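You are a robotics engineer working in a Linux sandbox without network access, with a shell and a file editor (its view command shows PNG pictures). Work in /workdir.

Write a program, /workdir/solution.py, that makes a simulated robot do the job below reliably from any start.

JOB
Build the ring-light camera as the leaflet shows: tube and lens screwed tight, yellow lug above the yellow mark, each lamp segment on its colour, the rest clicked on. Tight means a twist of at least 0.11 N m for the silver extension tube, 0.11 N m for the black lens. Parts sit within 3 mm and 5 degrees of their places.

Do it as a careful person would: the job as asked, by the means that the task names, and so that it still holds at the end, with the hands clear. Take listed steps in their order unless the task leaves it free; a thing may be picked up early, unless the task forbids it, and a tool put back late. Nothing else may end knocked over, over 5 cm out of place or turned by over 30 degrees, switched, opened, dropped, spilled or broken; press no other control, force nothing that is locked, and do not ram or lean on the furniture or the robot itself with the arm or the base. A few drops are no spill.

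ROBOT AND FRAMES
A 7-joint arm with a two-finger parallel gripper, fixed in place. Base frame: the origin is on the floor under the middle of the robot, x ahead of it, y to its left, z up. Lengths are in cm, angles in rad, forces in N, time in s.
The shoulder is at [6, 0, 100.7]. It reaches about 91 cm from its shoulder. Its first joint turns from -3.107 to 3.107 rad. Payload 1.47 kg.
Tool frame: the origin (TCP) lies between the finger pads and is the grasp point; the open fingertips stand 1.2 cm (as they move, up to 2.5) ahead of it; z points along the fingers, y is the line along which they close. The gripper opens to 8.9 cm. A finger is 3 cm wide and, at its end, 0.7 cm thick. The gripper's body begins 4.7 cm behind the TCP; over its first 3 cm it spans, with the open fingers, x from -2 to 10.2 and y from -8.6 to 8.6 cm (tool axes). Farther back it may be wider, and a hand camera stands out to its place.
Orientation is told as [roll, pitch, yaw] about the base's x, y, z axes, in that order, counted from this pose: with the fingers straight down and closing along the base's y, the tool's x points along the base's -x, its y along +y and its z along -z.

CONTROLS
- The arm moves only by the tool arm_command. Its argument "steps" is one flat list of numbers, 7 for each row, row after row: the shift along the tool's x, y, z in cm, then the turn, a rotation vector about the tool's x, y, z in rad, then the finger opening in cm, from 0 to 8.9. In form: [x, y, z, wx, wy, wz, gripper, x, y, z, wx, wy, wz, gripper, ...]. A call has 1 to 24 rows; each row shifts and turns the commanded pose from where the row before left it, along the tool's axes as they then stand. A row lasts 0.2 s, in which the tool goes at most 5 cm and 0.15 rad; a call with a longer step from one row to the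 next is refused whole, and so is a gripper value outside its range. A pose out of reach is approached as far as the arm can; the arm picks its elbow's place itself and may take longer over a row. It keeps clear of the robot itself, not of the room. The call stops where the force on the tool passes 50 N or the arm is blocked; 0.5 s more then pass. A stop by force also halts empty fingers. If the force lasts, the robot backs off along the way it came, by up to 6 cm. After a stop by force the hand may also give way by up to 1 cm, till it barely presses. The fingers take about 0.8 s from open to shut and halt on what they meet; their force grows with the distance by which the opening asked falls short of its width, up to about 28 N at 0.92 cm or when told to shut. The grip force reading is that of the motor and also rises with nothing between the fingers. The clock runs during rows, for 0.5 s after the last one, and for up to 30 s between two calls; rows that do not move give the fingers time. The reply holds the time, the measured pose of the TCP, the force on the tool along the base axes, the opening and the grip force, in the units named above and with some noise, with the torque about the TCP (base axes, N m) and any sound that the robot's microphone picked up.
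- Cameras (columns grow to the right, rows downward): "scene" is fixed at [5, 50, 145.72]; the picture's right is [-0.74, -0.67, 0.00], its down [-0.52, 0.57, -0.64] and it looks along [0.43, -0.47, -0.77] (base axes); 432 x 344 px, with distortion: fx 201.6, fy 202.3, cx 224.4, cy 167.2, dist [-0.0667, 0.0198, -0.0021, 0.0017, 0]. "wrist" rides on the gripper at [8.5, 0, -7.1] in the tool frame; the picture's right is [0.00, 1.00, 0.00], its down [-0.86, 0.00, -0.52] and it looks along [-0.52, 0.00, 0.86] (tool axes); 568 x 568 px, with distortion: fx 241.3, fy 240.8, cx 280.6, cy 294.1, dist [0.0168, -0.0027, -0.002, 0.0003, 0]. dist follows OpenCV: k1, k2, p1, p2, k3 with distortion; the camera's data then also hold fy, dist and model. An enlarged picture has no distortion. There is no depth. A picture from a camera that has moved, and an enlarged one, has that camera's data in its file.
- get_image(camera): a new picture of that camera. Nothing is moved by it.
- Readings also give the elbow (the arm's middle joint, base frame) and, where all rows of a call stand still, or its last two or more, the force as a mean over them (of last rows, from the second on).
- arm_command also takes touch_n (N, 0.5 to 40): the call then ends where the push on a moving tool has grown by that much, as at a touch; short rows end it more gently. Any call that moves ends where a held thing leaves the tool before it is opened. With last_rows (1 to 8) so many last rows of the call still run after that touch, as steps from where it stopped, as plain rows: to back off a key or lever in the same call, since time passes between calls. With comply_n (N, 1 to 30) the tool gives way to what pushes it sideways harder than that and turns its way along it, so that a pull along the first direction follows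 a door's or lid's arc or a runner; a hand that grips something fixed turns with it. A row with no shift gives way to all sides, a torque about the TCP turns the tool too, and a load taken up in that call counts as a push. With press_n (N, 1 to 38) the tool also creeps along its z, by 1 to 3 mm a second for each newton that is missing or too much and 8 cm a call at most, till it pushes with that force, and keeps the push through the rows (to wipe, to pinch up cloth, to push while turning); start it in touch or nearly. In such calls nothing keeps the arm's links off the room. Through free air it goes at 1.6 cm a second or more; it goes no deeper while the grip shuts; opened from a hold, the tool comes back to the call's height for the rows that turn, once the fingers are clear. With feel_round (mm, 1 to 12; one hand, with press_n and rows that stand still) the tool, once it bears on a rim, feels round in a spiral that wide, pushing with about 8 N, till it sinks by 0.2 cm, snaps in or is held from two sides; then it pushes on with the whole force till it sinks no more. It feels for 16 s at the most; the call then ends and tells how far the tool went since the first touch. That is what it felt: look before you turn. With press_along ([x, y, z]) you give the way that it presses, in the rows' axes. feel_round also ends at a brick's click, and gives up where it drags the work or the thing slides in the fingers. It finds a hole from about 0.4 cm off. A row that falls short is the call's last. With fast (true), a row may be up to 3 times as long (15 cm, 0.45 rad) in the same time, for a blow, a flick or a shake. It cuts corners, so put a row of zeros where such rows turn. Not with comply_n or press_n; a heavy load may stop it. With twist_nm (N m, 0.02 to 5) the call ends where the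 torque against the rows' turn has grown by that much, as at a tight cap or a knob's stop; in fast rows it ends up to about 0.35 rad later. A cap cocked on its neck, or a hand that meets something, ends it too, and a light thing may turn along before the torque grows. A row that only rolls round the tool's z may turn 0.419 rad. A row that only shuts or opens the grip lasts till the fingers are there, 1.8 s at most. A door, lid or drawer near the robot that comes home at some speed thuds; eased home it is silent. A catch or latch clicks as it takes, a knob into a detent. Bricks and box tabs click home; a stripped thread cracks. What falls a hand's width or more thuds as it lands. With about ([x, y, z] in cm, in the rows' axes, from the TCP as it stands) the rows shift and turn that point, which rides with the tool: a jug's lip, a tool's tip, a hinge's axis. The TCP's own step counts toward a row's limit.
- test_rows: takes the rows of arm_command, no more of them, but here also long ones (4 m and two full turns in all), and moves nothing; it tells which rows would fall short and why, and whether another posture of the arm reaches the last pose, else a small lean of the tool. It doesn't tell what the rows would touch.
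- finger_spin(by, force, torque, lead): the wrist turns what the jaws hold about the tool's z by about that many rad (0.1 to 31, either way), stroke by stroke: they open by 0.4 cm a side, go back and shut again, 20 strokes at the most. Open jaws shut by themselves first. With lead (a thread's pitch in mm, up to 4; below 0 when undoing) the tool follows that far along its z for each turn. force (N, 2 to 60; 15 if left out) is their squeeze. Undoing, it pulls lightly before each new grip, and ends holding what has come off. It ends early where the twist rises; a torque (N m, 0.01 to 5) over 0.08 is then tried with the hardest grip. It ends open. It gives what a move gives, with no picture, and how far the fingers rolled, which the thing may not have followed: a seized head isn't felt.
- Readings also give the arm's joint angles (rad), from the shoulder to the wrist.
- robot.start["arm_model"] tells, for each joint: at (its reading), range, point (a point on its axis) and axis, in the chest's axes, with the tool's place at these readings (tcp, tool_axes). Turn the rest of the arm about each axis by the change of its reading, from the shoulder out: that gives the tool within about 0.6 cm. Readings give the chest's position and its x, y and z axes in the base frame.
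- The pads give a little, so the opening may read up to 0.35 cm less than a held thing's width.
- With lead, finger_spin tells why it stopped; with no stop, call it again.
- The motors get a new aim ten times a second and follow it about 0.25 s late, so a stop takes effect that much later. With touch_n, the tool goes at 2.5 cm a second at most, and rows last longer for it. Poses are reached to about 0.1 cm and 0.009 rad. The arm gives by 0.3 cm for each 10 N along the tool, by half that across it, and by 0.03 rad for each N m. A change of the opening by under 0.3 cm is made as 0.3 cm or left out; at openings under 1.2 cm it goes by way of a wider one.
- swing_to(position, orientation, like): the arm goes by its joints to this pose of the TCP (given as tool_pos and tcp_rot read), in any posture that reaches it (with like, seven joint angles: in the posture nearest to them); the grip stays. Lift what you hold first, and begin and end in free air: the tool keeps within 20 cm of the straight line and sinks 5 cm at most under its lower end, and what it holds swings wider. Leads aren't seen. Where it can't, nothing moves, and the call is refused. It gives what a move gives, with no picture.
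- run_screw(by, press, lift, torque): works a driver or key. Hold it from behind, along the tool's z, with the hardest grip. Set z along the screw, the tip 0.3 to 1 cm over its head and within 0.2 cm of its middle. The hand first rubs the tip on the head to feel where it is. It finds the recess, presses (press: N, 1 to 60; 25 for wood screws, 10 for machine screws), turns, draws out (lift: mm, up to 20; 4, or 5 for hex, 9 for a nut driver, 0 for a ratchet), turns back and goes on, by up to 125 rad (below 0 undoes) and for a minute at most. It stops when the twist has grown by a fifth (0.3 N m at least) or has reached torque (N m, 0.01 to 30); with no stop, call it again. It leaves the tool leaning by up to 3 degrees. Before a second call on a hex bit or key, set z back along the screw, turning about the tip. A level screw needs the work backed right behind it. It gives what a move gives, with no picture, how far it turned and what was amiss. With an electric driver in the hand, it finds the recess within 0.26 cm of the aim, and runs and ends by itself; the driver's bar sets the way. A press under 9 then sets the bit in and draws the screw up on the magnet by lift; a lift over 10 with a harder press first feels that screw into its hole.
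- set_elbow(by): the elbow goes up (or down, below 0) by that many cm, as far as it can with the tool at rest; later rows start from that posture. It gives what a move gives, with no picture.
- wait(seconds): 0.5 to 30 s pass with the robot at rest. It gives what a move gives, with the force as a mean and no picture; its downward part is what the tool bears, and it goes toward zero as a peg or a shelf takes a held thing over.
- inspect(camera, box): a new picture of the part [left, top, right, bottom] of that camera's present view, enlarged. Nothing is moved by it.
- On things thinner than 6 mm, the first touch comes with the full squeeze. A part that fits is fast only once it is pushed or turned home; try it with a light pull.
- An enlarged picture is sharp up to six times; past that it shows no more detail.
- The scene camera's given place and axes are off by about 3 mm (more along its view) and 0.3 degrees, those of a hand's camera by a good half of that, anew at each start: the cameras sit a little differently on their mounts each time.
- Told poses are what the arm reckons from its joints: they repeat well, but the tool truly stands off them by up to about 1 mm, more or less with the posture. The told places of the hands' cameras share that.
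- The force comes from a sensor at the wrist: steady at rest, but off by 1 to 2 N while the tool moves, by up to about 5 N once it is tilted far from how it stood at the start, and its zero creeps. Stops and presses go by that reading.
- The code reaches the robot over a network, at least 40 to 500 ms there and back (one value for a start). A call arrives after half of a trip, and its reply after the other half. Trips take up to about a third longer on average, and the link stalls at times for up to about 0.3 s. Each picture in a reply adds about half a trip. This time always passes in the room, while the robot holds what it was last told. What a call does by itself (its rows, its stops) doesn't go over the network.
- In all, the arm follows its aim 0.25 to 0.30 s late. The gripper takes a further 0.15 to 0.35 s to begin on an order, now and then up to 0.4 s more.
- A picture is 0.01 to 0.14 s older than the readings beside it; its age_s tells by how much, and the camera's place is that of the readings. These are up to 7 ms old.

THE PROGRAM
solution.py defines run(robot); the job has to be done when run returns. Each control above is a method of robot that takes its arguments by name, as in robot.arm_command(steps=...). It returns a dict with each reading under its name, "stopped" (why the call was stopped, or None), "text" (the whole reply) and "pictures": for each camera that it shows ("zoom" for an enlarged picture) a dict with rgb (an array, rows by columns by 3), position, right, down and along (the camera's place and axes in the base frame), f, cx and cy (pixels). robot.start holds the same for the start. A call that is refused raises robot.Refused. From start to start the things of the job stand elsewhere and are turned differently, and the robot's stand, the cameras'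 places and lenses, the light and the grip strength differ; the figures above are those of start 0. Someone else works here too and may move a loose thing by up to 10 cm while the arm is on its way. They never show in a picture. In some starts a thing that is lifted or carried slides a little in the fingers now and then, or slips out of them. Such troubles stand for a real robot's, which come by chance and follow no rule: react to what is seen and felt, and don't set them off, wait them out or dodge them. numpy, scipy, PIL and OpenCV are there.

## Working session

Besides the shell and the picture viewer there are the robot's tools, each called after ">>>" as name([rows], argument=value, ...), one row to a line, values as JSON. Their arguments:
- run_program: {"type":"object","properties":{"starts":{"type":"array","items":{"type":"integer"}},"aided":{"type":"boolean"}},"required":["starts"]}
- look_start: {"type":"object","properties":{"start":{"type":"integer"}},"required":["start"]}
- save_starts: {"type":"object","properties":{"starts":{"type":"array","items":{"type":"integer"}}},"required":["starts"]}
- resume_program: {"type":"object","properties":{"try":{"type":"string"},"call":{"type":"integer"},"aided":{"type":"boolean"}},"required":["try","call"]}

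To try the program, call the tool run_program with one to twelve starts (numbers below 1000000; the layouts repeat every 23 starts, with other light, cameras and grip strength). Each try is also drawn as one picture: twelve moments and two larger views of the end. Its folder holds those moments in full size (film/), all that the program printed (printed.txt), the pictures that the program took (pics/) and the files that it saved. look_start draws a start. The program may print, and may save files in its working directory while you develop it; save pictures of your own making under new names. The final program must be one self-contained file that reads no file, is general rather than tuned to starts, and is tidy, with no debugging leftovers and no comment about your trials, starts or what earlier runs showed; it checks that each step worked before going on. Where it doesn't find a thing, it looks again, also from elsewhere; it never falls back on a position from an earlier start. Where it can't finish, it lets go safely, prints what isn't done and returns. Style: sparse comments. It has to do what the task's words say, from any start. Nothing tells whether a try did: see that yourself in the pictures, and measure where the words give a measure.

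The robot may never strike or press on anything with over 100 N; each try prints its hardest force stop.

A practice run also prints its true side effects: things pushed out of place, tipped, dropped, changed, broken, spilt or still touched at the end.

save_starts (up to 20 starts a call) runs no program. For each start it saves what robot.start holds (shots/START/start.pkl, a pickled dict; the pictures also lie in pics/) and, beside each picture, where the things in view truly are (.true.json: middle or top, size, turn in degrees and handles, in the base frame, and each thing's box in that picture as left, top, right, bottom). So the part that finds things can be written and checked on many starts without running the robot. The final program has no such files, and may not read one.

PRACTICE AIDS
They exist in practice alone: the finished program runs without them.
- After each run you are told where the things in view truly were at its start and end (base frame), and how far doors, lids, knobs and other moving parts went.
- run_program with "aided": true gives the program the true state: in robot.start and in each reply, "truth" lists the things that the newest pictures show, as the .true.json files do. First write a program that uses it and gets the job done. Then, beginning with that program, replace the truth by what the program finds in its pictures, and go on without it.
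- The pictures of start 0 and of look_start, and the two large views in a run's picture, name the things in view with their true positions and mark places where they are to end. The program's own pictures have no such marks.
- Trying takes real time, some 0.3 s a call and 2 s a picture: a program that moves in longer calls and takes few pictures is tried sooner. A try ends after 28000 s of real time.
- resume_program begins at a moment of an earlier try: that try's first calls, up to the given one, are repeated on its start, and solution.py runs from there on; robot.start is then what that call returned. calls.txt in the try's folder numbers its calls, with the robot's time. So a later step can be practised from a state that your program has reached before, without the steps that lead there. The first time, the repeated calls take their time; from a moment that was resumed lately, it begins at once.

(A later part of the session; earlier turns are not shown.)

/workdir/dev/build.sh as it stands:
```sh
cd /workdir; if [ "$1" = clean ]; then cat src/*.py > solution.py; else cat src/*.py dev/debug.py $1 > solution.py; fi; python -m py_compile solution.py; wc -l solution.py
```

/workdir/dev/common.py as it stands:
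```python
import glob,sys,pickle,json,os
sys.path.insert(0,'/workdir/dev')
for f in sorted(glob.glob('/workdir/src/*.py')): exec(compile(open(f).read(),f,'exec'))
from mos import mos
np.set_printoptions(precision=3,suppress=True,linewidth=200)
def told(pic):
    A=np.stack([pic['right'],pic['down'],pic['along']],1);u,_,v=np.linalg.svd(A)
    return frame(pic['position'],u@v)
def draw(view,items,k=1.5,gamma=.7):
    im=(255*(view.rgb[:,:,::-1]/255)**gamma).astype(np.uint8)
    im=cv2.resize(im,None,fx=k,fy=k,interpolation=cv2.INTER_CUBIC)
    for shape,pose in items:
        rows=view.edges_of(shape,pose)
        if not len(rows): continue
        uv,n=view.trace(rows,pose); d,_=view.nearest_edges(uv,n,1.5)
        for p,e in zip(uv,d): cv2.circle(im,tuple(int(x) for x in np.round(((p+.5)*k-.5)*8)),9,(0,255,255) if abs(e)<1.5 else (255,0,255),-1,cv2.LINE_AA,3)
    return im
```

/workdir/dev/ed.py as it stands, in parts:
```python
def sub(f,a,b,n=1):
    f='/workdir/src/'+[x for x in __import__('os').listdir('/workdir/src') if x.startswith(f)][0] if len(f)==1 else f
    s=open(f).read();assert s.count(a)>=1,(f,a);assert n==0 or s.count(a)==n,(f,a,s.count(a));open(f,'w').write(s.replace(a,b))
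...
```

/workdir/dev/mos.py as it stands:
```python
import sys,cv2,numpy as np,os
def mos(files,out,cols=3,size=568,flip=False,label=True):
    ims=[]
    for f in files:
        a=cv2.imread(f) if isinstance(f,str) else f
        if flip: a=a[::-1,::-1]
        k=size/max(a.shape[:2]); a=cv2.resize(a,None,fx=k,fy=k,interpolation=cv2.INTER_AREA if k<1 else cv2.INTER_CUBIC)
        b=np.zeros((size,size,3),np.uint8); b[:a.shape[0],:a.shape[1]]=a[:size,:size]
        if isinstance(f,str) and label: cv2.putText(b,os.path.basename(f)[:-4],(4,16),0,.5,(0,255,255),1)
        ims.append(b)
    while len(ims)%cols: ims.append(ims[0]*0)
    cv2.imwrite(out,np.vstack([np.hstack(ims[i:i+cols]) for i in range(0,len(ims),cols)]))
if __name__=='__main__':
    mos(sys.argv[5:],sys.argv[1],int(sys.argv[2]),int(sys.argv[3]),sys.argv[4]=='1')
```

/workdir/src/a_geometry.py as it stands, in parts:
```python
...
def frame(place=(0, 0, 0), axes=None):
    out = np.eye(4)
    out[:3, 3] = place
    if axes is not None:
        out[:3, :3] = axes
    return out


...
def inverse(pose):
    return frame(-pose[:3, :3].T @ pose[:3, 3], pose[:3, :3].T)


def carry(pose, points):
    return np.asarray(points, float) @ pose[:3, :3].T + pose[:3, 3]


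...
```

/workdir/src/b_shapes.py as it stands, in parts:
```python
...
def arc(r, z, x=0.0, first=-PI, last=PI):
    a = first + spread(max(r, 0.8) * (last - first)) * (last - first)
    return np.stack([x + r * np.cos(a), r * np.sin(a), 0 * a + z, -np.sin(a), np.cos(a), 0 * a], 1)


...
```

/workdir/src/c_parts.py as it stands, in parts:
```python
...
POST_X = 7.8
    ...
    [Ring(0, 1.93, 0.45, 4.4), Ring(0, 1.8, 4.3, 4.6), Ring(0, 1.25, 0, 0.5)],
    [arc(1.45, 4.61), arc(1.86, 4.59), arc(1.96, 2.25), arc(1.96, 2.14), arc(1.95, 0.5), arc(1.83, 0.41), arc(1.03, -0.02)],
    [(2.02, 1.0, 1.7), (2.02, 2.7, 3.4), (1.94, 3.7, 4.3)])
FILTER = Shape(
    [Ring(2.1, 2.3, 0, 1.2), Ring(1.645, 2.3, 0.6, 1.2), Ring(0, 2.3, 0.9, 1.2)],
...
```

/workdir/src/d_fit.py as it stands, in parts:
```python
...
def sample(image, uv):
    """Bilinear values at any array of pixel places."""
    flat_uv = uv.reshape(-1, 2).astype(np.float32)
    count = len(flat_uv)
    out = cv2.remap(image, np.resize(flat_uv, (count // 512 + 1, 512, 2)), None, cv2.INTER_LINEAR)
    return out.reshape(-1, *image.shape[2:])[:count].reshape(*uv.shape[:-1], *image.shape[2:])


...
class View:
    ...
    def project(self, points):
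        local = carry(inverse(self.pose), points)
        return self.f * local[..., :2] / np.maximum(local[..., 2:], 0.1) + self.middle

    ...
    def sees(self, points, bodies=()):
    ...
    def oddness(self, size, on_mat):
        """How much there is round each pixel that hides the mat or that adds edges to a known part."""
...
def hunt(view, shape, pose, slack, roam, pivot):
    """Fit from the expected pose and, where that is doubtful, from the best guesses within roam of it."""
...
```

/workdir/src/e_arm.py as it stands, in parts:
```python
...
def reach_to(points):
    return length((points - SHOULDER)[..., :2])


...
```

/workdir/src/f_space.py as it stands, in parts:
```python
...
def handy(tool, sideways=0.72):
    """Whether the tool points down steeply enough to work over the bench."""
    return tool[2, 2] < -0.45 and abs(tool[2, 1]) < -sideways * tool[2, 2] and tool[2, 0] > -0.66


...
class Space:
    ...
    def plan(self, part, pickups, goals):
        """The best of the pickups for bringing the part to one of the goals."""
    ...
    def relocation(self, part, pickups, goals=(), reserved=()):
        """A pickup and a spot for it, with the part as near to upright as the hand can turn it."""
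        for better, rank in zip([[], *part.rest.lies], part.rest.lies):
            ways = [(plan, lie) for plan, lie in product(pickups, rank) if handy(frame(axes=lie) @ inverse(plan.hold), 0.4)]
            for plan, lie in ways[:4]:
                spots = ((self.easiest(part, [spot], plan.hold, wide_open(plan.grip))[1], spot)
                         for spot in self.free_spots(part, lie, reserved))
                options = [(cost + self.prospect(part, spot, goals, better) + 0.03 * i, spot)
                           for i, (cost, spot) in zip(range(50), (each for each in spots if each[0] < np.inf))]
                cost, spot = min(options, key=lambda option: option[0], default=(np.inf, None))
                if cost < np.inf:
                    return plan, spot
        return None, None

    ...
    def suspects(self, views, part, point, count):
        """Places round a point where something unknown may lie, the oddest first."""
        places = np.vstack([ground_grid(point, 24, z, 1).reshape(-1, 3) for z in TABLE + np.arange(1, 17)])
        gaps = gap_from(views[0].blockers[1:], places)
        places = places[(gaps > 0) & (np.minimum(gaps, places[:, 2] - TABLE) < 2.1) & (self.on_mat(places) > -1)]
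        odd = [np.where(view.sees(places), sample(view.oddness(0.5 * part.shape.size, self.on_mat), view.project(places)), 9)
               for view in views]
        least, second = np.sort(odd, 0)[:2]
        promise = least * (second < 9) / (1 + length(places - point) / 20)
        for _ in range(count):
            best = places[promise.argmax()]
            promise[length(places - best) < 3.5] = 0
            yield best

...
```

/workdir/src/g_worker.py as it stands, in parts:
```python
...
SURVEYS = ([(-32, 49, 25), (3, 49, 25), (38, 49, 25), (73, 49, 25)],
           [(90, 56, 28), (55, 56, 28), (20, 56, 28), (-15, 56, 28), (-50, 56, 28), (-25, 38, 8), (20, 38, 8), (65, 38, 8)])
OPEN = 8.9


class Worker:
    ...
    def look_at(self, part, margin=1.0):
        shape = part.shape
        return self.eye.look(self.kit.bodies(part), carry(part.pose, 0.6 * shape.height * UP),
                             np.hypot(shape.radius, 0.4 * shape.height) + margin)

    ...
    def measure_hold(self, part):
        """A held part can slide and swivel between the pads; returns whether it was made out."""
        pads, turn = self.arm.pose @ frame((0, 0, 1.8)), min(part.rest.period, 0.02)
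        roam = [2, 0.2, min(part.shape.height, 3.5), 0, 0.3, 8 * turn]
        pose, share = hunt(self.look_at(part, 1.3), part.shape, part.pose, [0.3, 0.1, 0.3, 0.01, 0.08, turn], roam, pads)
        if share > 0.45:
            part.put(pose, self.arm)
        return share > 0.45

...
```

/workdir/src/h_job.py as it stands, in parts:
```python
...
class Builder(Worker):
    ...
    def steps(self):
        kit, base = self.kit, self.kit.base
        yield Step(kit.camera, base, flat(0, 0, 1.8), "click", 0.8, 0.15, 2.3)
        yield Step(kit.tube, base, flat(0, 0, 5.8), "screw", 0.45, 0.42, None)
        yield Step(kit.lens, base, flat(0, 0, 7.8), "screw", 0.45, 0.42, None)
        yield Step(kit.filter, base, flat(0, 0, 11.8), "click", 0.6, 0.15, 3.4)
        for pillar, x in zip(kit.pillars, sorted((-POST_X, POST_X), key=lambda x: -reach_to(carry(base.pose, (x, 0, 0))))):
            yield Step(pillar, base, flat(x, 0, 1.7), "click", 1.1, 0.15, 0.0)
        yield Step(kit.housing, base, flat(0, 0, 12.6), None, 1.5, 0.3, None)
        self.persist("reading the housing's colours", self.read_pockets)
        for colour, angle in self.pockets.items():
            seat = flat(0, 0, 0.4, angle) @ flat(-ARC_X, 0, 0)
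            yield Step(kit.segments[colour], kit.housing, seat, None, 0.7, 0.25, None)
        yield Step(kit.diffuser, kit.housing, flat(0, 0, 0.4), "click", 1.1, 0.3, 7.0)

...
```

```bash
cd /workdir && for s in 72 73 74 75 76 77; do echo "== $s"; grep -n -B3 -A3 "pop" runs/045_start$s/log.txt | cut -c1-170 | sed 's/^[0-9]*[-:]//' | sed 's/  */ /g'; done | head -90
```

```text
== 72
 197 367.2 screw.roll.swing [52.44 4.34 86.22] W [0 0 1 0 0 1] op 5.07 q7 -2.59 
 198 368.7 fit.screw.tare [52.44 4.34 86.22] W [ 0 0 1 -2 -2 0] op 5.07 q7 -2.59 
 199 370.5 fit.screw.fingers [52.41 4.27 86.22] W [-1 -1 0 -1 0 1] op 4.05 q7 -2.59 
 200 372.2 fit.screw.fingers [52.4 4.24 86.23] W [ -1 -2 0 -10 0 -2] op 3.88 q7 -2.58 HEARD pop 
 201 373.8 screw.roll.swing [52.38 4.21 86.23] W [-1 -2 0 6 3 1] op 3.88 q7 -2.19 HEARD snap 
 202 375.5 screw.roll.swing [52.38 4.19 86.23] W [0 0 0 3 4 1] op 3.88 q7 -1.80 
 203 377.1 screw.roll.swing [52.37 4.18 86.23] W [0 0 0 2 1 0] op 3.88 q7 -1.41 
-
 242 449.1 screw.roll.swing [52.33 4.21 85.98] W [ 0 2 0 4 -2 0] op 3.88 q7 0.58 
 243 450.6 screw.roll.swing [52.34 4.22 85.97] W [ 0 1 0 -1 -2 -2] op 3.88 q7 0.98 
 244 452.2 screw.roll.swing [52.36 4.23 85.96] W [-1 0 3 -5 1 0] op 3.88 q7 1.38 
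 245 453.8 screw.roll.swing [52.3 4.2 85.96] W [ 1 0 0 -1 -2 -2] op 3.88 q7 1.77 HEARD pop 
 246 455.4 screw.roll.swing [52.35 4.2 85.95] W [ 1 0 0 -4 1 -1] op 3.88 q7 2.17 HEARD snap 
 247 457.2 fit.screw.fingers [52.36 4.26 85.94] W [ 0 0 0 -1 -5 -1] op 4.93 q7 2.17 
 248 463.6 screw.roll.swing [52.31 4.26 85.92] W [ 0 0 0 -5 -1 -1] op 4.93 q7 -2.59 
== 73
 210 310.3 fit.screw.fingers [56.2 29.91 86.29] W [ 0 0 0 -1 2 -1] op 3.88 q7 -2.59 
 211 311.8 screw.roll.swing [56.22 29.93 86.29] W [-1 1 0 1 5 1] op 3.88 q7 -2.21 
 212 313.0 screw.roll.swing [56.23 29.95 86.28] W [-1 1 2 -4 3 0] op 3.88 q7 -1.81 
 213 314.3 screw.roll.swing [56.18 29.92 86.27] W [ 1 1 0 2 -4 1] op 3.88 q7 -1.41 HEARD pop 
 214 315.6 screw.roll.swing [56.24 29.95 86.27] W [ 1 1 0 -1 4 1] op 3.88 q7 -1.01 HEARD snap 
 215 316.9 screw.roll.swing [56.26 29.96 86.24] W [ 1 -2 2 -6 3 0] op 3.88 q7 -0.60 
 216 318.2 screw.roll.swing [56.28 29.95 86.24] W [ 1 -1 0 1 2 1] op 3.88 q7 -0.19 
== 74
 224 322.3 screw.roll.swing [56.46 19.52 86.3 ] W [ 0 0 0 2 -1 2] op 3.89 q7 -1.83 
 225 323.5 screw.roll.swing [56.47 19.51 86.25] W [ 0 0 0 0 -2 3] op 3.89 q7 -1.42 
 226 324.8 screw.roll.swing [56.5 19.51 86.25] W [-1 0 3 0 1 3] op 3.89 q7 -1.03 
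 227 326.0 screw.roll.swing [56.46 19.51 86.24] W [1 0 1 1 1 3] op 3.89 q7 -0.63 HEARD pop 
 228 327.2 screw.roll.swing [56.5 19.5 86.24] W [ 1 0 0 -3 3 1] op 3.89 q7 -0.22 HEARD snap 
 229 328.4 screw.roll.swing [56.52 19.47 86.23] W [ 0 0 0 -2 3 2] op 3.89 q7 0.18 
 230 329.7 screw.roll.swing [56.53 19.45 86.26] W [ 1 -1 0 -4 -4 3] op 3.89 q7 0.58 
-
 241 348.4 screw.roll.swing [56.52 19.38 86.23] W [-1 -1 2 -4 2 1] op 3.89 q7 -1.79 
 242 349.6 screw.roll.swing [56.49 19.37 86.22] W [ 0 0 0 -4 -2 1] op 3.89 q7 -1.41 
 243 350.8 screw.roll.swing [56.43 19.39 86.21] W [0 0 0 2 0 0] op 3.89 q7 -1.00 
 244 352.1 screw.roll.swing [56.48 19.43 86.21] W [-1 -1 0 -3 7 2] op 3.89 q7 -0.60 HEARD pop 
 245 353.3 screw.roll.swing [56.43 19.42 86.2 ] W [-3 0 3 -1 3 2] op 3.89 q7 -0.20 HEARD snap 
 246 354.5 screw.roll.swing [56.45 19.43 86.2 ] W [ 0 0 0 3 -5 1] op 3.89 q7 0.20 
 247 355.8 screw.roll.swing [56.38 19.44 86.2 ] W [ 1 1 0 6 -7 2] op 3.89 q7 0.59 HEARD pop 
 248 357.0 screw.roll.swing [56.44 19.48 86.21] W [-1 1 1 6 5 2] op 3.89 q7 0.99 
 249 358.2 screw.roll.swing [56.44 19.52 86.2 ] W [ 0 1 0 -3 2 0] op 3.89 q7 1.40 
 250 359.5 screw.roll.swing [56.43 19.53 86.2 ] W [ 1 1 2 2 -6 3] op 3.89 q7 1.80 
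== 75
 252 398.9 place.offer.trim [59.67 27.71 86.71] W [ 0 0 -2 -5 7 0] op 3.87 q7 0.07 
 253 399.8 place.offer.trim [59.66 27.74 86.77] W [ 0 0 -1 -6 6 0] op 3.87 q7 0.07 
 254 401.0 place.offer.tare [59.69 27.79 86.79] W [ 0 0 -1 -3 6 0] op 3.87 q7 0.07 
 255 402.8 offer.sink.rise [59.69 27.79 86.28] W [ 0 -1 1 -3 -1 1] op 3.87 q7 0.07 HEARD pop STOP stopped in row 6: the force on the tool changed by as much as 
 255 402.8 ## sink lens True over rest -0.08
 256 404.2 place.release.fingers [59.7 27.77 86.27] W [ 0 0 1 -1 -1 0] op 5.09 q7 0.07 HEARD snap 
 257 408.1 screw.roll.swing [59.49 27.78 86.32] W [ 0 0 1 -2 -3 0] op 5.09 q7 -2.58 
-
 322 508.2 screw.roll.swing [59.6 27.62 86.12] W [-2 -1 1 -8 3 20] op 3.84 q7 1.80 
 323 509.4 screw.tighten.fingers [59.59 27.61 86.13] W [ -2 -2 1 -15 15 12] op 3.84 q7 1.80 
 324 510.7 fit.screw.tighten [59.59 27.61 86.13] W [ -2 -2 1 -15 19 18] op 3.84 q7 1.82 
 325 512.1 screw.tighten.bear [59.6 27.61 86.14] W [ 0 0 0 -4 -2 1] op 3.84 q7 1.82 HEARD pop 
 326 513.6 fit.screw.fingers [59.6 27.62 86.13] W [ 0 0 0 -6 0 0] op 4.88 q7 1.82 
 326 513.6 PRINT lens: tightened to 0.18 N m
 327 514.8 screw.withdraw.rise [59.52 27.59 88.07] W [ 0 0 0 -2 2 0] op 4.88 q7 1.82 
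== 76
 251 388.6 fit.screw.tighten [63.84 28.43 82.99] W [ 0 1 0 6 -4 14] op 3.21 q7 1.84 
 252 389.9 fit.screw.tighten [63.84 28.43 82.99] W [ 2 2 0 5 -2 12] op 3.21 q7 1.86 
 253 391.1 fit.screw.tighten [63.85 28.42 82.99] W [ 2 2 0 9 3 14] op 3.21 q7 1.89 
 254 392.4 fit.screw.tighten [63.84 28.43 82.97] W [ 0 0 0 8 -6 13] op 3.21 q7 1.92 HEARD pop 
 255 393.6 fit.screw.tighten [63.84 28.43 82.97] W [ 0 0 0 5 3 18] op 3.21 q7 1.94 
 256 395.1 screw.tighten.bear [63.84 28.43 82.97] W [ 0 0 0 4 4 18] op 3.21 q7 1.94 
 257 396.6 fit.screw.fingers [63.84 28.38 82.92] W [0 0 0 3 3 0] op 4.33 q7 1.94 HEARD snap 
== 77
```

```bash
cd /workdir/dev && cat ed.py && python - <<'E'
from ed import *
sub('c','''    [arc(1.45, 4.61), arc(1.86, 4.59), arc(1.96, 2.25), arc(1.96, 2.14), arc(1.95, 0.5), arc(1.83, 0.41), arc(1.03, -0.02)],
''','''    [arc(1.45, 4.61), arc(1.86, 4.59), arc(1.96, 2.25), arc(1.96, 2.14), arc(1.95, 0.5), arc(1.83, 0.41),
     arc(1.03, -0.02)],
''')
sub('f','''            ways = [(plan, lie) for plan, lie in product(pickups, rank) if handy(frame(axes=lie) @ inverse(plan.hold), 0.4)]
''','''            ways = [(plan, lie) for plan, lie in product(pickups, rank)
                    if handy(frame(axes=lie) @ inverse(plan.hold), 0.4)]
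''')
sub('f','''        odd = [np.where(view.sees(places), sample(view.oddness(0.5 * part.shape.size, self.on_mat), view.project(places)), 9)
               for view in views]
''','''        odd = [sample(view.oddness(0.5 * part.shape.size, self.on_mat), view.project(places)) for view in views]
        odd = np.where([view.sees(places) for view in views], odd, 9)
''')
sub('g','''           [(90, 56, 28), (55, 56, 28), (20, 56, 28), (-15, 56, 28), (-50, 56, 28), (-25, 38, 8), (20, 38, 8), (65, 38, 8)])
''','''           [(90, 56, 28), (55, 56, 28), (20, 56, 28), (-15, 56, 28), (-50, 56, 28),
            (-25, 38, 8), (20, 38, 8), (65, 38, 8)])
''')
sub('g','''        roam = [2, 0.2, min(part.shape.height, 3.5), 0, 0.3, 8 * turn]
        pose, share = hunt(self.look_at(part, 1.3), part.shape, part.pose, [0.3, 0.1, 0.3, 0.01, 0.08, turn], roam, pads)
''','''        slack, roam = [0.3, 0.1, 0.3, 0.01, 0.08, turn], [2, 0.2, min(part.shape.height, 3.5), 0, 0.3, 8 * turn]
        pose, share = hunt(self.look_at(part, 1.3), part.shape, part.pose, slack, roam, pads)
''')
sub('h','''        for pillar, x in zip(kit.pillars, sorted((-POST_X, POST_X), key=lambda x: -reach_to(carry(base.pose, (x, 0, 0))))):
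''','''        far_post_first = sorted((-POST_X, POST_X), key=lambda x: -reach_to(carry(base.pose, (x, 0, 0))))
        for pillar, x in zip(kit.pillars, far_post_first):
''')
E
cd /workdir && sh dev/build.sh clean && awk 'length>120{print FILENAME": "FNR": "length}' src/*.py
```

```text
def sub(f,a,b,n=1):
    f='/workdir/src/'+[x for x in __import__('os').listdir('/workdir/src') if x.startswith(f)][0] if len(f)==1 else f
    s=open(f).read();assert s.count(a)>=1,(f,a);assert n==0 or s.count(a)==n,(f,a,s.count(a));open(f,'w').write(s.replace(a,b))
def cut(f,a,b,new):
    f='/workdir/src/'+[x for x in __import__('os').listdir('/workdir/src') if x.startswith(f)][0] if len(f)==1 else f
    s=open(f).read();i=s.index(a);j=s.index(b,i) if b else len(s);open(f,'w').write(s[:i]+new+s[j:])
1683 solution.py
```

>>> run_program(starts=[84,85,86,87,88,89,90,91,92,93,94,95])

```text
start 84: the program ran to its end; ended at 1036 s after 608 calls; force stops 0; side effects: none; picture: runs/046_start84/film.png
truly, at the start (base frame, cm): camera base middle [40.5, 22.9, 75.4], turned 40.0 degrees; ring housing middle [72.1, 15.5, 74.6], turned -78.0 degrees; white lamp segment middle [60.4, 26.7, 74.5], turned 170.0 degrees; blue lamp segment middle [27.8, 40.5, 74.5], turned -107.0 degrees; red lamp segment middle [52.4, -0.4, 74.5], turned -68.0 degrees; green lamp segment middle [74.3, -6.7, 74.5], turned 124.0 degrees; blue camera middle [41.0, 53.9, 76.2], turned -20.0 degrees; silver extension tube middle [55.2, 43.5, 75.2], turned 28.0 degrees; black lens middle [18.2, 36.3, 76.3], turned -134.0 degrees; brass-rimmed filter middle [18.2, 48.1, 74.6], turned 178.0 degrees; pillar middle [36.8, 44.6, 80.9], turned -45.0 degrees; pillar middle [40.4, 41.1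, 80.9], turned -45.0 degrees; white diffuser ring middle [27.3, 62.1, 74.8], turned -63.0 degrees
truly, at the end (base frame, cm): camera base middle [40.5, 22.9, 75.4], turned 40.0 degrees; ring housing middle [40.4, 22.8, 87.2], turned 39.0 degrees; blue camera middle [40.4, 22.9, 78.0], turned -50.0 degrees; silver extension tube middle [40.4, 22.9, 81.0], turned -53.0 degrees; brass-rimmed filter middle [40.4, 22.9, 86.4], turned 123.0 degrees; pillar middle [34.5, 17.9, 81.9], turned -57.0 degrees; pillar middle [46.4, 27.8, 81.9], turned -109.0 degrees; white diffuser ring middle [40.4, 22.8, 87.8], turned -143.0 degrees
camera: fitted
extension tube: tightened to 0.22 N m
extension tube: fitted
lens: tightened to 0.19 N m
lens: fitted
filter: fitted
first pillar: fitted
second pillar: fitted
ring housing: fitted
white lamp segment: fitted
blue lamp segment: fitted
red lamp segment: fitted
green lamp segment: fitted
diffuser: fitted
The ring-light camera is built.

start 85: the program ran to its end; ended at 1061 s after 752 calls; force stops 0; side effects: none; picture: runs/046_start85/film.png
truly, at the start (base frame, cm): camera base middle [58.4, 13.8, 75.4], turned 150.0 degrees; ring housing middle [82.9, 3.3, 74.6], turned -52.0 degrees; white lamp segment middle [45.7, 9.9, 74.5], turned 44.0 degrees; blue lamp segment middle [74.4, 17.3, 74.5], turned -98.0 degrees; red lamp segment middle [81.5, -14.8, 74.5], turned 54.0 degrees; green lamp segment middle [66.1, -12.9, 74.5], turned -128.0 degrees; blue camera middle [19.6, 30.7, 76.2], turned 159.0 degrees; silver extension tube middle [27.7, 40.7, 75.2], turned 121.0 degrees; black lens middle [59.8, 35.9, 76.3], turned -136.0 degrees; brass-rimmed filter middle [14.6, 39.2, 74.6], turned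 120.0 degrees; pillar middle [47.4, 34.0, 80.9], turned -45.0 degrees; pillar middle [51.0, 30.5, 80.9], turned -45.0 degrees; white diffuser ring middle [34.4, 50.6, 74.8], turned -63.0 degrees
truly, at the end (base frame, cm): camera base middle [58.4, 13.9, 75.4], turned 150.0 degrees; ring housing middle [58.4, 13.8, 87.2], turned 150.0 degrees; blue camera middle [58.4, 13.9, 78.0], turned 60.0 degrees; silver extension tube middle [58.4, 13.9, 81.0], turned 91.0 degrees; black lens middle [58.4, 13.9, 84.1], turned 168.0 degrees; brass-rimmed filter middle [58.4, 13.9, 86.4], turned 60.0 degrees; pillar middle [51.6, 17.7, 81.9], turned -90.0 degrees; pillar middle [65.2, 10.0, 81.9], turned -30.0 degrees; white diffuser ring middle [58.4, 13.8, 87.8], turned -124.0 degrees
camera: fitted
extension tube: tightened to 0.18 N m
extension tube: fitted
lens: tightened to 0.20 N m
lens: fitted
filter: fitted
first pillar: fitted
second pillar: fitted
ring housing: fitted
white lamp segment: fitted
blue lamp segment: fitted
fitting the red lamp segment: it doesn't go into its seat
red lamp segment: fitted
green lamp segment: fitted
diffuser: fitted
The ring-light camera is built.

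start 86: the program ran to its end; ended at 1054 s after 688 calls; force stops 0; side effects: none; picture: runs/046_start86/film.png
truly, at the start (base frame, cm): camera base middle [67.4, 29.1, 75.4], turned 129.0 degrees; ring housing middle [85.9, 10.8, 74.6], turned -31.0 degrees; white lamp segment middle [84.1, -10.3, 74.5], turned -138.0 degrees; blue lamp segment middle [63.8, -6.6, 74.5], turned -175.0 degrees; red lamp segment middle [53.8, 19.4, 74.5], turned -45.0 degrees; green lamp segment middle [68.6, 3.7, 74.5], turned 119.0 degrees; blue camera middle [52.7, 26.7, 76.2], turned -74.0 degrees; silver extension tube middle [35.8, 19.7, 75.2], turned -163.0 degrees; black lens middle [40.7, 27.9, 76.3], turned -13.0 degrees; brass-rimmed filter middle [45.4, 12.0, 74.6], turned -89.0 degrees; pillar middle [47.4, 41.1, 80.9], turned -45.0 degrees; pillar middle [51.0, 37.6, 80.9], turned -45.0 degrees; white diffuser ring middle [33.0, 47.6, 74.8], turned -168.0 degrees
truly, at the end (base frame, cm): camera base middle [64.3, 27.8, 75.4], turned 128.0 degrees; ring housing middle [64.3, 27.9, 87.2], turned 129.0 degrees; blue camera middle [64.3, 27.8, 78.0], turned -52.0 degrees; brass-rimmed filter middle [64.3, 27.8, 86.4], turned -70.0 degrees; pillar middle [59.5, 33.9, 81.9], turned -111.0 degrees; pillar middle [69.2, 21.7, 81.9], turned -52.0 degrees; white diffuser ring middle [64.3, 27.9, 87.8], turned 111.0 degrees
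camera: fitted
extension tube: tightened to 0.19 N m
extension tube: fitted
lens: tightened to 0.19 N m
lens: fitted
fitting the filter: the fingers missed it
filter: fitted
first pillar: fitted
second pillar: fitted
ring housing: fitted
white lamp segment: fitted
blue lamp segment: fitted
red lamp segment: fitted
green lamp segment: fitted
diffuser: fitted
The ring-light camera is built.

start 87: the program ran to its end; ended at 1130 s after 716 calls; force stops 0; side effects: none; picture: runs/046_start87/film.png
truly, at the start (base frame, cm): camera base middle [71.1, 18.9, 75.4], turned -34.0 degrees; ring housing middle [88.2, -3.6, 74.6], turned -67.0 degrees; white lamp segment middle [65.5, -7.1, 74.5], turned 33.0 degrees; blue lamp segment middle [52.9, 17.2, 74.5], turned 131.0 degrees; red lamp segment middle [79.1, -15.9, 74.5], turned -155.0 degrees; green lamp segment middle [63.5, 7.9, 74.5], turned 83.0 degrees; blue camera middle [63.1, 39.5, 76.2], turned -152.0 degrees; silver extension tube middle [61.9, 49.3, 75.2], turned 143.0 degrees; black lens middle [42.2, 40.5, 76.3], turned -130.0 degrees; brass-rimmed filter middle [32.8, 48.8, 74.6], turned 106.0 degrees; pillar middle [51.0, 37.6, 80.9], turned -45.0 degrees; pillar middle [54.5, 34.0, 80.9], turned -45.0 degrees; white diffuser ring middle [40.5, 26.5, 74.8], turned -127.0 degrees
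truly, at the end (base frame, cm): camera base middle [66.4, 21.2, 75.4], turned -35.0 degrees; ring housing middle [66.5, 21.2, 87.2], turned -35.0 degrees; blue camera middle [66.4, 21.2, 78.0], turned -126.0 degrees; brass-rimmed filter middle [66.4, 21.2, 86.4], turned 70.0 degrees; pillar middle [60.1, 25.8, 81.9], turned -96.0 degrees; pillar middle [72.8, 16.7, 81.9], turned -35.0 degrees; white diffuser ring middle [66.5, 21.2, 87.8], turned 167.0 degrees
camera: fitted
extension tube: tightened to 0.17 N m
extension tube: fitted
lens: tightened to 0.19 N m
lens: fitted
filter: fitted
first pillar: fitted
second pillar: fitted
ring housing: fitted
white lamp segment: fitted
blue lamp segment: fitted
fitting the red lamp segment: the red lamp segment is not where it was
red lamp segment: fitted
green lamp segment: fitted
diffuser: fitted
The ring-light camera is built.

start 88: the program ran to its end; ended at 940 s after 530 calls; force stops 0; side effects: none; picture: runs/046_start88/film.png
truly, at the start (base frame, cm): camera base middle [70.2, -15.0, 75.4], turned -99.0 degrees; ring housing middle [71.3, -40.6, 74.6], turned -87.0 degrees; white lamp segment middle [59.2, -34.4, 74.5], turned 172.0 degrees; blue lamp segment middle [50.7, -21.3, 74.5], turned 91.0 degrees; red lamp segment middle [48.0, -34.2, 74.5], turned -131.0 degrees; green lamp segment middle [58.8, -44.6, 74.5], turned 87.0 degrees; blue camera middle [47.8, -3.9, 76.2], turned -56.0 degrees; silver extension tube middle [56.9, -1.2, 75.2], turned -58.0 degrees; black lens middle [68.7, 29.9, 76.3], turned 96.0 degrees; brass-rimmed filter middle [62.6, 20.4, 74.6], turned 76.0 degrees; pillar middle [67.6, 5.5, 80.9], turned -90.0 degrees; pillar middle [67.6,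 0.5, 80.9], turned -90.0 degrees; white diffuser ring middle [87.9, 10.2, 74.8], turned -162.0 degrees
truly, at the end (base frame, cm): camera base middle [68.8, -15.1, 75.4], turned -99.0 degrees; ring housing middle [59.4, -6.7, 75.4], turned 43.0 degrees; white lamp segment middle [59.2, -34.4, 74.5], turned 172.0 degrees; blue lamp segment middle [50.7, -21.3, 74.5], turned 91.0 degrees; red lamp segment middle [48.0, -34.2, 74.5], turned -131.0 degrees; green lamp segment middle [58.8, -44.6, 74.5], turned 87.0 degrees; blue camera middle [68.8, -15.1, 78.0], turned -99.0 degrees; silver extension tube middle [68.8, -15.1, 81.0], turned -32.0 degrees; black lens middle [68.8, -15.1, 84.1], turned 62.0 degrees; brass-rimmed filter middle [68.8, -15.1, 86.4], turned 8.0 degrees; pillar middle [70.0, -7.3, 81.9], turned -39.0 degrees; pillar middle [67.6, -22.8, 81.9], turned 141.0 degrees; white diffuser ring middle [87.9, 10.2, 74.8], turned -162.0 degrees
camera: fitted
extension tube: tightened to 0.19 N m
extension tube: fitted
lens: tightened to 0.19 N m
lens: fitted
filter: fitted
first pillar: fitted
second pillar: fitted
fitting the ring housing: it slipped out of the fingers
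fitting the ring housing: there is no way to move the ring housing
fitting the ring housing: there is no way to move the ring housing
fitting the ring housing: there is no way to move the ring housing
fitting the ring housing: there is no way to move the ring housing
fitting the ring housing: there is no way to move the ring housing
fitting the ring housing: there is no way to move the ring housing
fitting the ring housing: there is no way to move the ring housing
Stopped: fitting the ring housing failed again and again.
Not done: fitting the ring housing, fitting the diffuser, fitting the white lamp segment, fitting the blue lamp segment, fitting the red lamp segment, fitting the green lamp segment.

start 89: the program ran to its end; ended at 1021 s after 709 calls; force stops 0; side effects: none; picture: runs/046_start89/film.png
truly, at the start (base frame, cm): camera base middle [58.7, 22.5, 75.4], turned -139.0 degrees; ring housing middle [91.0, 1.3, 74.6], turned -151.0 degrees; white lamp segment middle [73.8, 8.8, 74.5], turned -175.0 degrees; blue lamp segment middle [74.9, 18.3, 74.5], turned 48.0 degrees; red lamp segment middle [59.2, -6.5, 74.5], turned 121.0 degrees; green lamp segment middle [71.4, -10.6, 74.5], turned -57.0 degrees; blue camera middle [58.6, 5.8, 76.2], turned -13.0 degrees; silver extension tube middle [38.9, 26.8, 75.2], turned 117.0 degrees; black lens middle [31.6, 29.8, 76.3], turned 76.0 degrees; brass-rimmed filter middle [47.7, 47.2, 74.6], turned 80.0 degrees; pillar middle [47.4, 34.0, 80.9], turned -45.0 degrees; pillar middle [51.0, 30.5, 80.9], turned -45.0 degrees; white diffuser ring middle [27.2, 41.3, 74.8], turned 135.0 degrees
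truly, at the end (base frame, cm): camera base middle [58.7, 22.5, 75.4], turned -139.0 degrees; ring housing middle [58.8, 22.6, 87.2], turned -138.0 degrees; blue camera middle [58.7, 22.5, 78.0], turned 41.0 degrees; silver extension tube middle [58.7, 22.5, 81.0], turned 128.0 degrees; brass-rimmed filter middle [58.7, 22.5, 86.4], turned 61.0 degrees; pillar middle [52.9, 17.4, 81.9], turned -79.0 degrees; pillar middle [64.6, 27.7, 81.9], turned -139.0 degrees; white diffuser ring middle [58.8, 22.6, 87.8], turned 118.0 degrees
camera: fitted
extension tube: tightened to 0.32 N m
extension tube: fitted
lens: tightened to 0.20 N m
lens: fitted
filter: fitted
first pillar: fitted
second pillar: fitted
ring housing: fitted
white lamp segment: fitted
blue lamp segment: fitted
fitting the red lamp segment: it doesn't sit in its place
red lamp segment: fitted
green lamp segment: fitted
diffuser: fitted
The ring-light camera is built.

start 90: the program ran to its end; ended at 954 s after 624 calls; force stops 0; side effects: none; picture: runs/046_start90/film.png
truly, at the start (base frame, cm): camera base middle [52.6, 0.7, 75.4], turned -89.0 degrees; ring housing middle [54.8, -27.1, 74.6], turned -84.0 degrees; white lamp segment middle [30.9, -1.8, 74.5], turned 97.0 degrees; blue lamp segment middle [49.4, -43.3, 74.5], turned -5.0 degrees; red lamp segment middle [37.5, -16.2, 74.5], turned 53.0 degrees; green lamp segment middle [41.4, -34.2, 74.5], turned -145.0 degrees; blue camera middle [62.2, 18.7, 76.2], turned -77.0 degrees; silver extension tube middle [39.4, 0.2, 75.2], turned 121.0 degrees; black lens middle [35.9, 13.2, 76.3], turned 105.0 degrees; brass-rimmed filter middle [35.1, 44.4, 74.6], turned 172.0 degrees; pillar middle [52.6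, 20.5, 80.9], turned -90.0 degrees; pillar middle [52.6, 15.5, 80.9], turned -90.0 degrees; white diffuser ring middle [56.7, 35.1, 74.8], turned -128.0 degrees
truly, at the end (base frame, cm): camera base middle [52.6, 0.7, 75.4], turned -89.0 degrees; ring housing middle [52.5, 0.8, 87.2], turned -89.0 degrees; blue camera middle [52.6, 0.7, 78.0], turned -89.0 degrees; silver extension tube middle [52.6, 0.7, 81.0], turned 123.0 degrees; brass-rimmed filter middle [52.6, 0.7, 86.4], turned 112.0 degrees; pillar middle [52.6, -7.1, 81.9], turned -180.0 degrees; pillar middle [52.5, 8.5, 81.9], turned -89.0 degrees; white diffuser ring middle [52.5, 0.8, 87.8], turned -97.0 degrees; leaflet middle [77.9, -5.6, 87.3], turned -94.0 degrees
camera: fitted
extension tube: tightened to 0.19 N m
extension tube: fitted
fitting the lens: it slipped out of the fingers
lens: tightened to 0.18 N m
lens: fitted
filter: fitted
first pillar: fitted
second pillar: fitted
ring housing: fitted
white lamp segment: fitted
blue lamp segment: fitted
red lamp segment: fitted
green lamp segment: fitted
diffuser: fitted
The ring-light camera is built.

start 91: the program ran to its end; ended at 1032 s after 729 calls; force stops 0; side effects: none; picture: runs/046_start91/film.png
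truly, at the start (base frame, cm): camera base middle [63.9, 39.6, 75.4], turned -46.0 degrees; ring housing middle [89.4, 16.7, 74.6], turned -137.0 degrees; white lamp segment middle [57.5, 4.2, 74.5], turned -130.0 degrees; blue lamp segment middle [51.9, 34.0, 74.5], turned 22.0 degrees; red lamp segment middle [75.3, 1.6, 74.5], turned 135.0 degrees; green lamp segment middle [68.4, 16.4, 74.5], turned 55.0 degrees; blue camera middle [54.9, 53.9, 76.2], turned -69.0 degrees; silver extension tube middle [58.7, 29.5, 75.2], turned -19.0 degrees; black lens middle [41.0, 41.8, 76.3], turned -4.0 degrees; brass-rimmed filter middle [31.8, 38.1, 74.6], turned 131.0 degrees; pillar middle [43.9, 51.7, 80.9], turned -45.0 degrees; pillar middle [47.4, 48.2, 80.9], turned -45.0 degrees; white diffuser ring middle [32.4, 61.7, 74.8], turned -105.0 degrees
truly, at the end (base frame, cm): camera base middle [58.9, 36.7, 75.4], turned -47.0 degrees; ring housing middle [58.9, 36.8, 87.2], turned -47.0 degrees; blue camera middle [58.9, 36.7, 78.0], turned -137.0 degrees; silver extension tube middle [58.9, 36.7, 81.0], turned 89.0 degrees; black lens middle [58.9, 36.7, 84.1], turned 42.0 degrees; brass-rimmed filter middle [58.9, 36.7, 86.4], turned 115.0 degrees; pillar middle [53.5, 42.4, 81.9], turned -107.0 degrees; pillar middle [64.2, 31.0, 81.9], turned -166.0 degrees; white diffuser ring middle [58.9, 36.8, 87.8], turned 179.0 degrees
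camera: fitted
extension tube: tightened to 0.19 N m
extension tube: fitted
lens: tightened to 0.20 N m
lens: fitted
filter: fitted
first pillar: fitted
second pillar: fitted
ring housing: fitted
white lamp segment: fitted
blue lamp segment: fitted
red lamp segment: fitted
green lamp segment: fitted
diffuser: fitted
The ring-light camera is built.

start 92: the program ran to its end; ended at 1013 s after 708 calls; force stops 0; side effects: none; picture: runs/046_start92/film.png
truly, at the start (base frame, cm): camera base middle [56.8, 19.3, 75.4], turned -35.0 degrees; ring housing middle [80.1, 7.4, 74.6], turned -48.0 degrees; white lamp segment middle [46.9, 10.8, 74.5], turned -107.0 degrees; blue lamp segment middle [63.9, -4.2, 74.5], turned -7.0 degrees; red lamp segment middle [80.0, -11.5, 74.5], turned -140.0 degrees; green lamp segment middle [73.9, -2.3, 74.5], turned 41.0 degrees; blue camera middle [29.5, 33.2, 76.2], turned 69.0 degrees; silver extension tube middle [24.4, 50.7, 75.2], turned 24.0 degrees; black lens middle [37.8, 29.9, 76.3], turned 2.0 degrees; brass-rimmed filter middle [31.6, 25.7, 74.6], turned -41.0 degrees; pillar middle [43.9, 37.6, 80.9], turned -45.0 degrees; pillar middle [47.4, 34.0, 80.9], turned -45.0 degrees; white diffuser ring middle [52.4, 52.9, 74.8], turned 88.0 degrees
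truly, at the end (base frame, cm): camera base middle [56.8, 19.3, 75.4], turned -35.0 degrees; ring housing middle [56.8, 19.3, 87.2], turned -35.0 degrees; blue camera middle [56.8, 19.3, 78.0], turned 55.0 degrees; brass-rimmed filter middle [56.8, 19.3, 86.4], turned -76.0 degrees; pillar middle [50.4, 23.8, 81.9], turned -175.0 degrees; pillar middle [63.2, 14.8, 81.9], turned -35.0 degrees; white diffuser ring middle [56.8, 19.3, 87.8], turned 52.0 degrees
camera: fitted
extension tube: tightened to 0.18 N m
extension tube: fitted
lens: tightened to 0.19 N m
lens: fitted
filter: fitted
first pillar: fitted
fitting the second pillar: it slipped out of the fingers
second pillar: fitted
ring housing: fitted
white lamp segment: fitted
blue lamp segment: fitted
red lamp segment: fitted
green lamp segment: fitted
diffuser: fitted
The ring-light camera is built.

start 93: the program ran to its end; ended at 899 s after 621 calls; force stops 0; side effects: none; picture: runs/046_start93/film.png
truly, at the start (base frame, cm): camera base middle [26.2, 32.1, 75.4], turned -148.0 degrees; ring housing middle [83.7, 7.0, 74.6], turned 163.0 degrees; white lamp segment middle [52.9, -5.4, 74.5], turned 147.0 degrees; blue lamp segment middle [46.1, 17.9, 74.5], turned -134.0 degrees; red lamp segment middle [43.2, 9.3, 74.5], turned -137.0 degrees; green lamp segment middle [62.7, 0.7, 74.5], turned 56.0 degrees; blue camera middle [56.5, 20.8, 76.2], turned -88.0 degrees; silver extension tube middle [50.0, 11.2, 75.2], turned 97.0 degrees; black lens middle [17.2, 42.2, 76.3], turned -41.0 degrees; brass-rimmed filter middle [37.1, 17.1, 74.6], turned -154.0 degrees; pillar middle [43.9, 37.6, 80.9], turned -45.0 degrees; pillar middle [47.4, 34.0, 80.9], turned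 -45.0 degrees; white diffuser ring middle [34.9, 55.3, 74.8], turned -49.0 degrees
truly, at the end (base frame, cm): camera base middle [26.1, 32.1, 75.4], turned -148.0 degrees; ring housing middle [26.1, 32.0, 87.2], turned -148.0 degrees; brass-rimmed filter middle [26.1, 32.0, 86.4], turned -122.0 degrees; pillar middle [19.5, 28.0, 81.9], turned -29.0 degrees; pillar middle [32.8, 36.1, 81.9], turned 31.0 degrees; white diffuser ring middle [26.1, 32.0, 87.8], turned -47.0 degrees
camera: fitted
extension tube: tightened to 0.41 N m
extension tube: fitted
lens: tightened to 0.18 N m
lens: fitted
filter: fitted
first pillar: fitted
second pillar: fitted
ring housing: fitted
white lamp segment: fitted
blue lamp segment: fitted
red lamp segment: fitted
green lamp segment: fitted
diffuser: fitted
The ring-light camera is built.

start 94: the program ran to its end; ended at 1080 s after 660 calls; force stops 0; side effects: none; picture: runs/046_start94/film.png
truly, at the start (base frame, cm): camera base middle [57.1, 35.8, 75.4], turned 38.0 degrees; ring housing middle [80.8, 14.5, 74.6], turned -43.0 degrees; white lamp segment middle [44.7, 23.0, 74.5], turned 37.0 degrees; blue lamp segment middle [58.8, 12.2, 74.5], turned 71.0 degrees; red lamp segment middle [70.0, 30.8, 74.5], turned 175.0 degrees; green lamp segment middle [69.3, 3.0, 74.5], turned 153.0 degrees; blue camera middle [20.8, 52.8, 76.2], turned 78.0 degrees; silver extension tube middle [39.0, 37.7, 75.2], turned 1.0 degrees; black lens middle [27.0, 74.1, 76.3], turned 23.0 degrees; brass-rimmed filter middle [54.6, 53.5, 74.6], turned 111.0 degrees; pillar middle [43.9, 51.7, 80.9], turned -45.0 degrees; pillar middle [47.4, 48.2, 80.9], turned -45.0 degrees; white diffuser ring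 middle [34.0, 59.9, 74.8], turned -24.0 degrees
truly, at the end (base frame, cm): camera base middle [57.1, 35.8, 75.4], turned 38.0 degrees; ring housing middle [57.1, 35.7, 87.2], turned 38.0 degrees; brass-rimmed filter middle [57.1, 35.8, 86.4], turned 60.0 degrees; pillar middle [51.0, 31.0, 81.9], turned -52.0 degrees; pillar middle [63.2, 40.6, 81.9], turned -82.0 degrees; white diffuser ring middle [57.1, 35.7, 87.8], turned -105.0 degrees
camera: fitted
extension tube: tightened to 0.19 N m
extension tube: fitted
lens: tightened to 0.19 N m
lens: fitted
filter: fitted
first pillar: fitted
second pillar: fitted
ring housing: fitted
white lamp segment: fitted
blue lamp segment: fitted
red lamp segment: fitted
green lamp segment: fitted
diffuser: fitted
The ring-light camera is built.

start 95: the program ran to its end; ended at 936 s after 628 calls; force stops 0; side effects: none; picture: runs/046_start95/film.png
truly, at the start (base frame, cm): camera base middle [52.3, 4.2, 75.4], turned -83.0 degrees; ring housing middle [50.7, -15.3, 74.6], turned 174.0 degrees; white lamp segment middle [43.9, -28.2, 74.5], turned -93.0 degrees; blue lamp segment middle [52.4, -36.6, 74.5], turned 59.0 degrees; red lamp segment middle [65.1, 5.6, 74.5], turned 160.0 degrees; green lamp segment middle [37.6, 5.2, 74.5], turned 127.0 degrees; blue camera middle [47.7, 26.8, 76.2], turned -109.0 degrees; silver extension tube middle [37.1, 15.5, 75.2], turned -114.0 degrees; black lens middle [41.2, 24.3, 76.3], turned 170.0 degrees; brass-rimmed filter middle [46.1, 45.4, 74.6], turned -59.0 degrees; pillar middle [57.6, 25.5, 80.9], turned -90.0 degrees; pillar middle [57.6, 20.5, 80.9], turned -90.0 degrees; white diffuser ring middle [59.6, 45.2, 74.8], turned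 124.0 degrees
truly, at the end (base frame, cm): camera base middle [52.3, 4.2, 75.4], turned -83.0 degrees; ring housing middle [52.4, 4.2, 87.2], turned -83.0 degrees; blue camera middle [52.3, 4.2, 78.0], turned 97.0 degrees; silver extension tube middle [52.3, 4.2, 81.0], turned -131.0 degrees; black lens middle [52.3, 4.2, 84.1], turned 155.0 degrees; brass-rimmed filter middle [52.3, 4.2, 86.4], turned -111.0 degrees; pillar middle [51.3, 12.0, 81.9], turned -53.0 degrees; pillar middle [53.3, -3.5, 81.9], turned 158.0 degrees; white diffuser ring middle [52.4, 4.2, 87.8], turned 68.0 degrees; leaflet middle [82.0, 1.3, 87.3], turned -98.0 degrees
camera: fitted
extension tube: tightened to 0.18 N m
extension tube: fitted
lens: tightened to 0.18 N m
lens: fitted
filter: fitted
first pillar: fitted
second pillar: fitted
ring housing: fitted
white lamp segment: fitted
blue lamp segment: fitted
red lamp segment: fitted
green lamp segment: fitted
fitting the diffuser: it slipped out of the fingers
diffuser: fitted
The ring-light camera is built.
```

View /workdir/runs/046_start88/film.png

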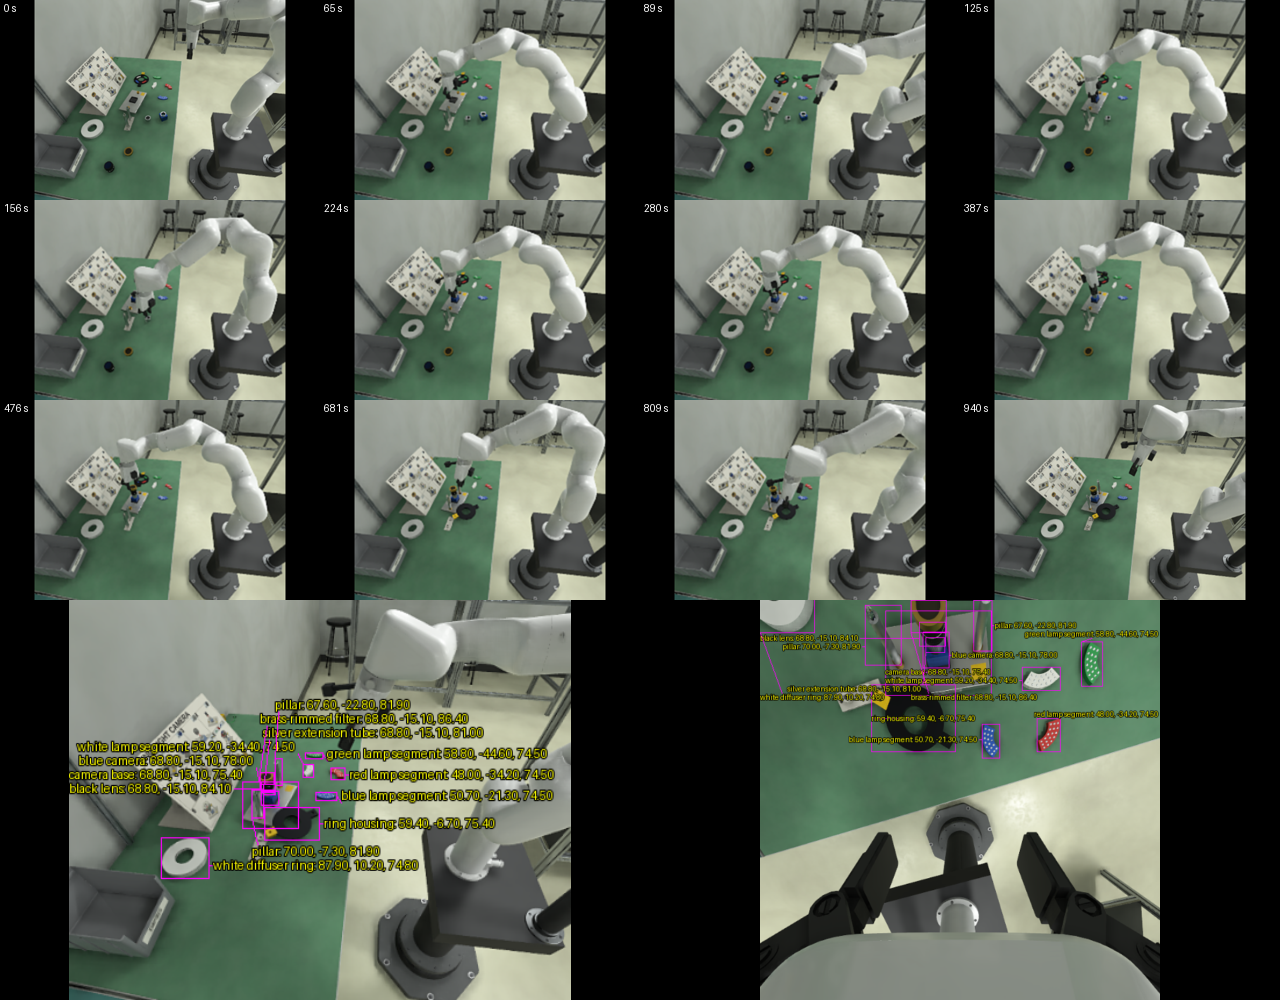

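```bash
cd /workdir && ls runs/046_start88/pics | grep png | tail -32 | tr '\n' ' '; ls runs/046_start88/film; sed -n '400,450p' runs/046_start88/calls.txt | cut -c1-200; cat dev/ov.py
```

```text
445_zoom.png 447_zoom.png 463_zoom.png 466_zoom.png 471_zoom.png 482_zoom.png 485_zoom.png 488_zoom.png 492_zoom.png 495_zoom.png 498_zoom.png 502_zoom.png 505_zoom.png 508_zoom.png 515_zoom.png 518_zoom.png 521_zoom.png 527_zoom.png 530_zoom.png 533_zoom.png 539_zoom.png 542_zoom.png 545_zoom.png 550_zoom.png 553_zoom.png 556_zoom.png 562_zoom.png 565_zoom.png 568_zoom.png 573_zoom.png 576_zoom.png 579_zoom.png 00_0s.png
01_65s.png
02_89s.png
03_125s.png
04_156s.png
05_224s.png
06_280s.png
07_387s.png
08_476s.png
09_681s.png
10_809s.png
11_940s.png
400 580.3 s swing_to
401 581.1 s arm_command
402 581.2 s inspect
403 582.2 s arm_command
404 582.3 s inspect
405 585.5 s arm_command
406 586.3 s arm_command
407 587.1 s arm_command
408 588.0 s arm_command
409 589.2 s arm_command
410 592.5 s arm_command
411 594.4 s arm_command
412 596.4 s arm_command
413 598.2 s arm_command
414 601.0 s arm_command
415 602.4 s arm_command
416 603.7 s arm_command
417 604.9 s arm_command
418 605.7 s arm_command
419 605.9 s inspect
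420 608.8 s swing_to
421 610.4 s arm_command
422 610.5 s inspect
423 626.7 s swing_to
424 628.3 s arm_command
425 629.1 s arm_command
426 629.2 s inspect
427 631.3 s arm_command
428 633.0 s arm_command
429 634.6 s arm_command
430 636.0 s arm_command
431 638.8 s arm_command
432 641.4 s swing_to
433 642.9 s arm_command
434 644.8 s arm_command
435 647.0 s swing_to
436 647.9 s arm_command
437 648.0 s inspect
438 649.6 s swing_to
439 650.4 s arm_command
440 650.5 s inspect
441 652.7 s swing_to
442 654.3 s arm_command
443 654.4 s inspect
444 681.3 s swing_to
445 682.9 s arm_command
446 683.0 s inspect
447 684.6 s swing_to
448 685.4 s arm_command
449 685.5 s inspect
450 687.7 s swing_to
import sys,glob,pickle
from common import *
from mos import mos
class Run:
    def __init__(s,tag):
        a,b=tag.split('_');s.d=f'/workdir/runs/{a}_start{b}';s.S=pickle.load(open(s.d+'/log.pkl','rb'));s.tag=tag
        L=s.S['looks'];s.looks={l['n']:l for l in L};s.fits={}
        for f in s.S['fits']:s.fits[f['n']]=f
        s.files=dict(zip(s.looks,sorted(glob.glob(s.d+'/pics/*_zoom.png'),key=lambda f:int(f.split('/')[-1].split('_')[0]))[-len(L):]))
    def view(s,n):
        l=s.looks[n];pic=dict(rgb=cv2.imread(s.files[n])[...,::-1],f=l['f'],cx=l['middle'][0],cy=l['middle'][1])
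        return View(pic,l['pose'],[(hand_shape(round(l['opening'],1),False),l['tool'])]+[(globals()[k],p) for k,p in l['bodies']])
    def state(s,n):
        st=s.S['states'][n];k=Kit();sp=Space(k);by={p.name:p for p in k.parts}
        for p,(sup,place,astray) in zip(k.parts,st['parts']):p.support,p.place,p.astray=by.get(sup),place,astray
        un=lambda x:np.unpackbits(x)[:sp.mat.size].reshape(sp.mat.shape)>0
        sp.mat,sp.clutter=un(st['mat']),signed_distance(un(st['clutter']));return k,sp
def paint(v,items):
    im=v.rgb[...,::-1].clip(0,255).astype(np.uint8).copy()
    for (shape,pose),c in zip(items,[(255,0,255),(0,255,255),(255,255,0)]*9):
        for u in v.project(carry(pose,v.edges_of(shape,pose)[:,:3])):cv2.circle(im,tuple(int(x*16) for x in u),18,c,-1,cv2.LINE_AA,4)
    return im
if __name__=='__main__':
    ims=[]
    for t in sys.argv[3:]:
        r,n=t.split(':');R=Run(r);f=R.fits.get(int(n));ims.append(paint(R.view(int(n)),[(globals()[f['shape']],f['pose'])] if f else []))
    mos(ims,'/tmp/a.png',int(sys.argv[1]),int(sys.argv[2]))
```

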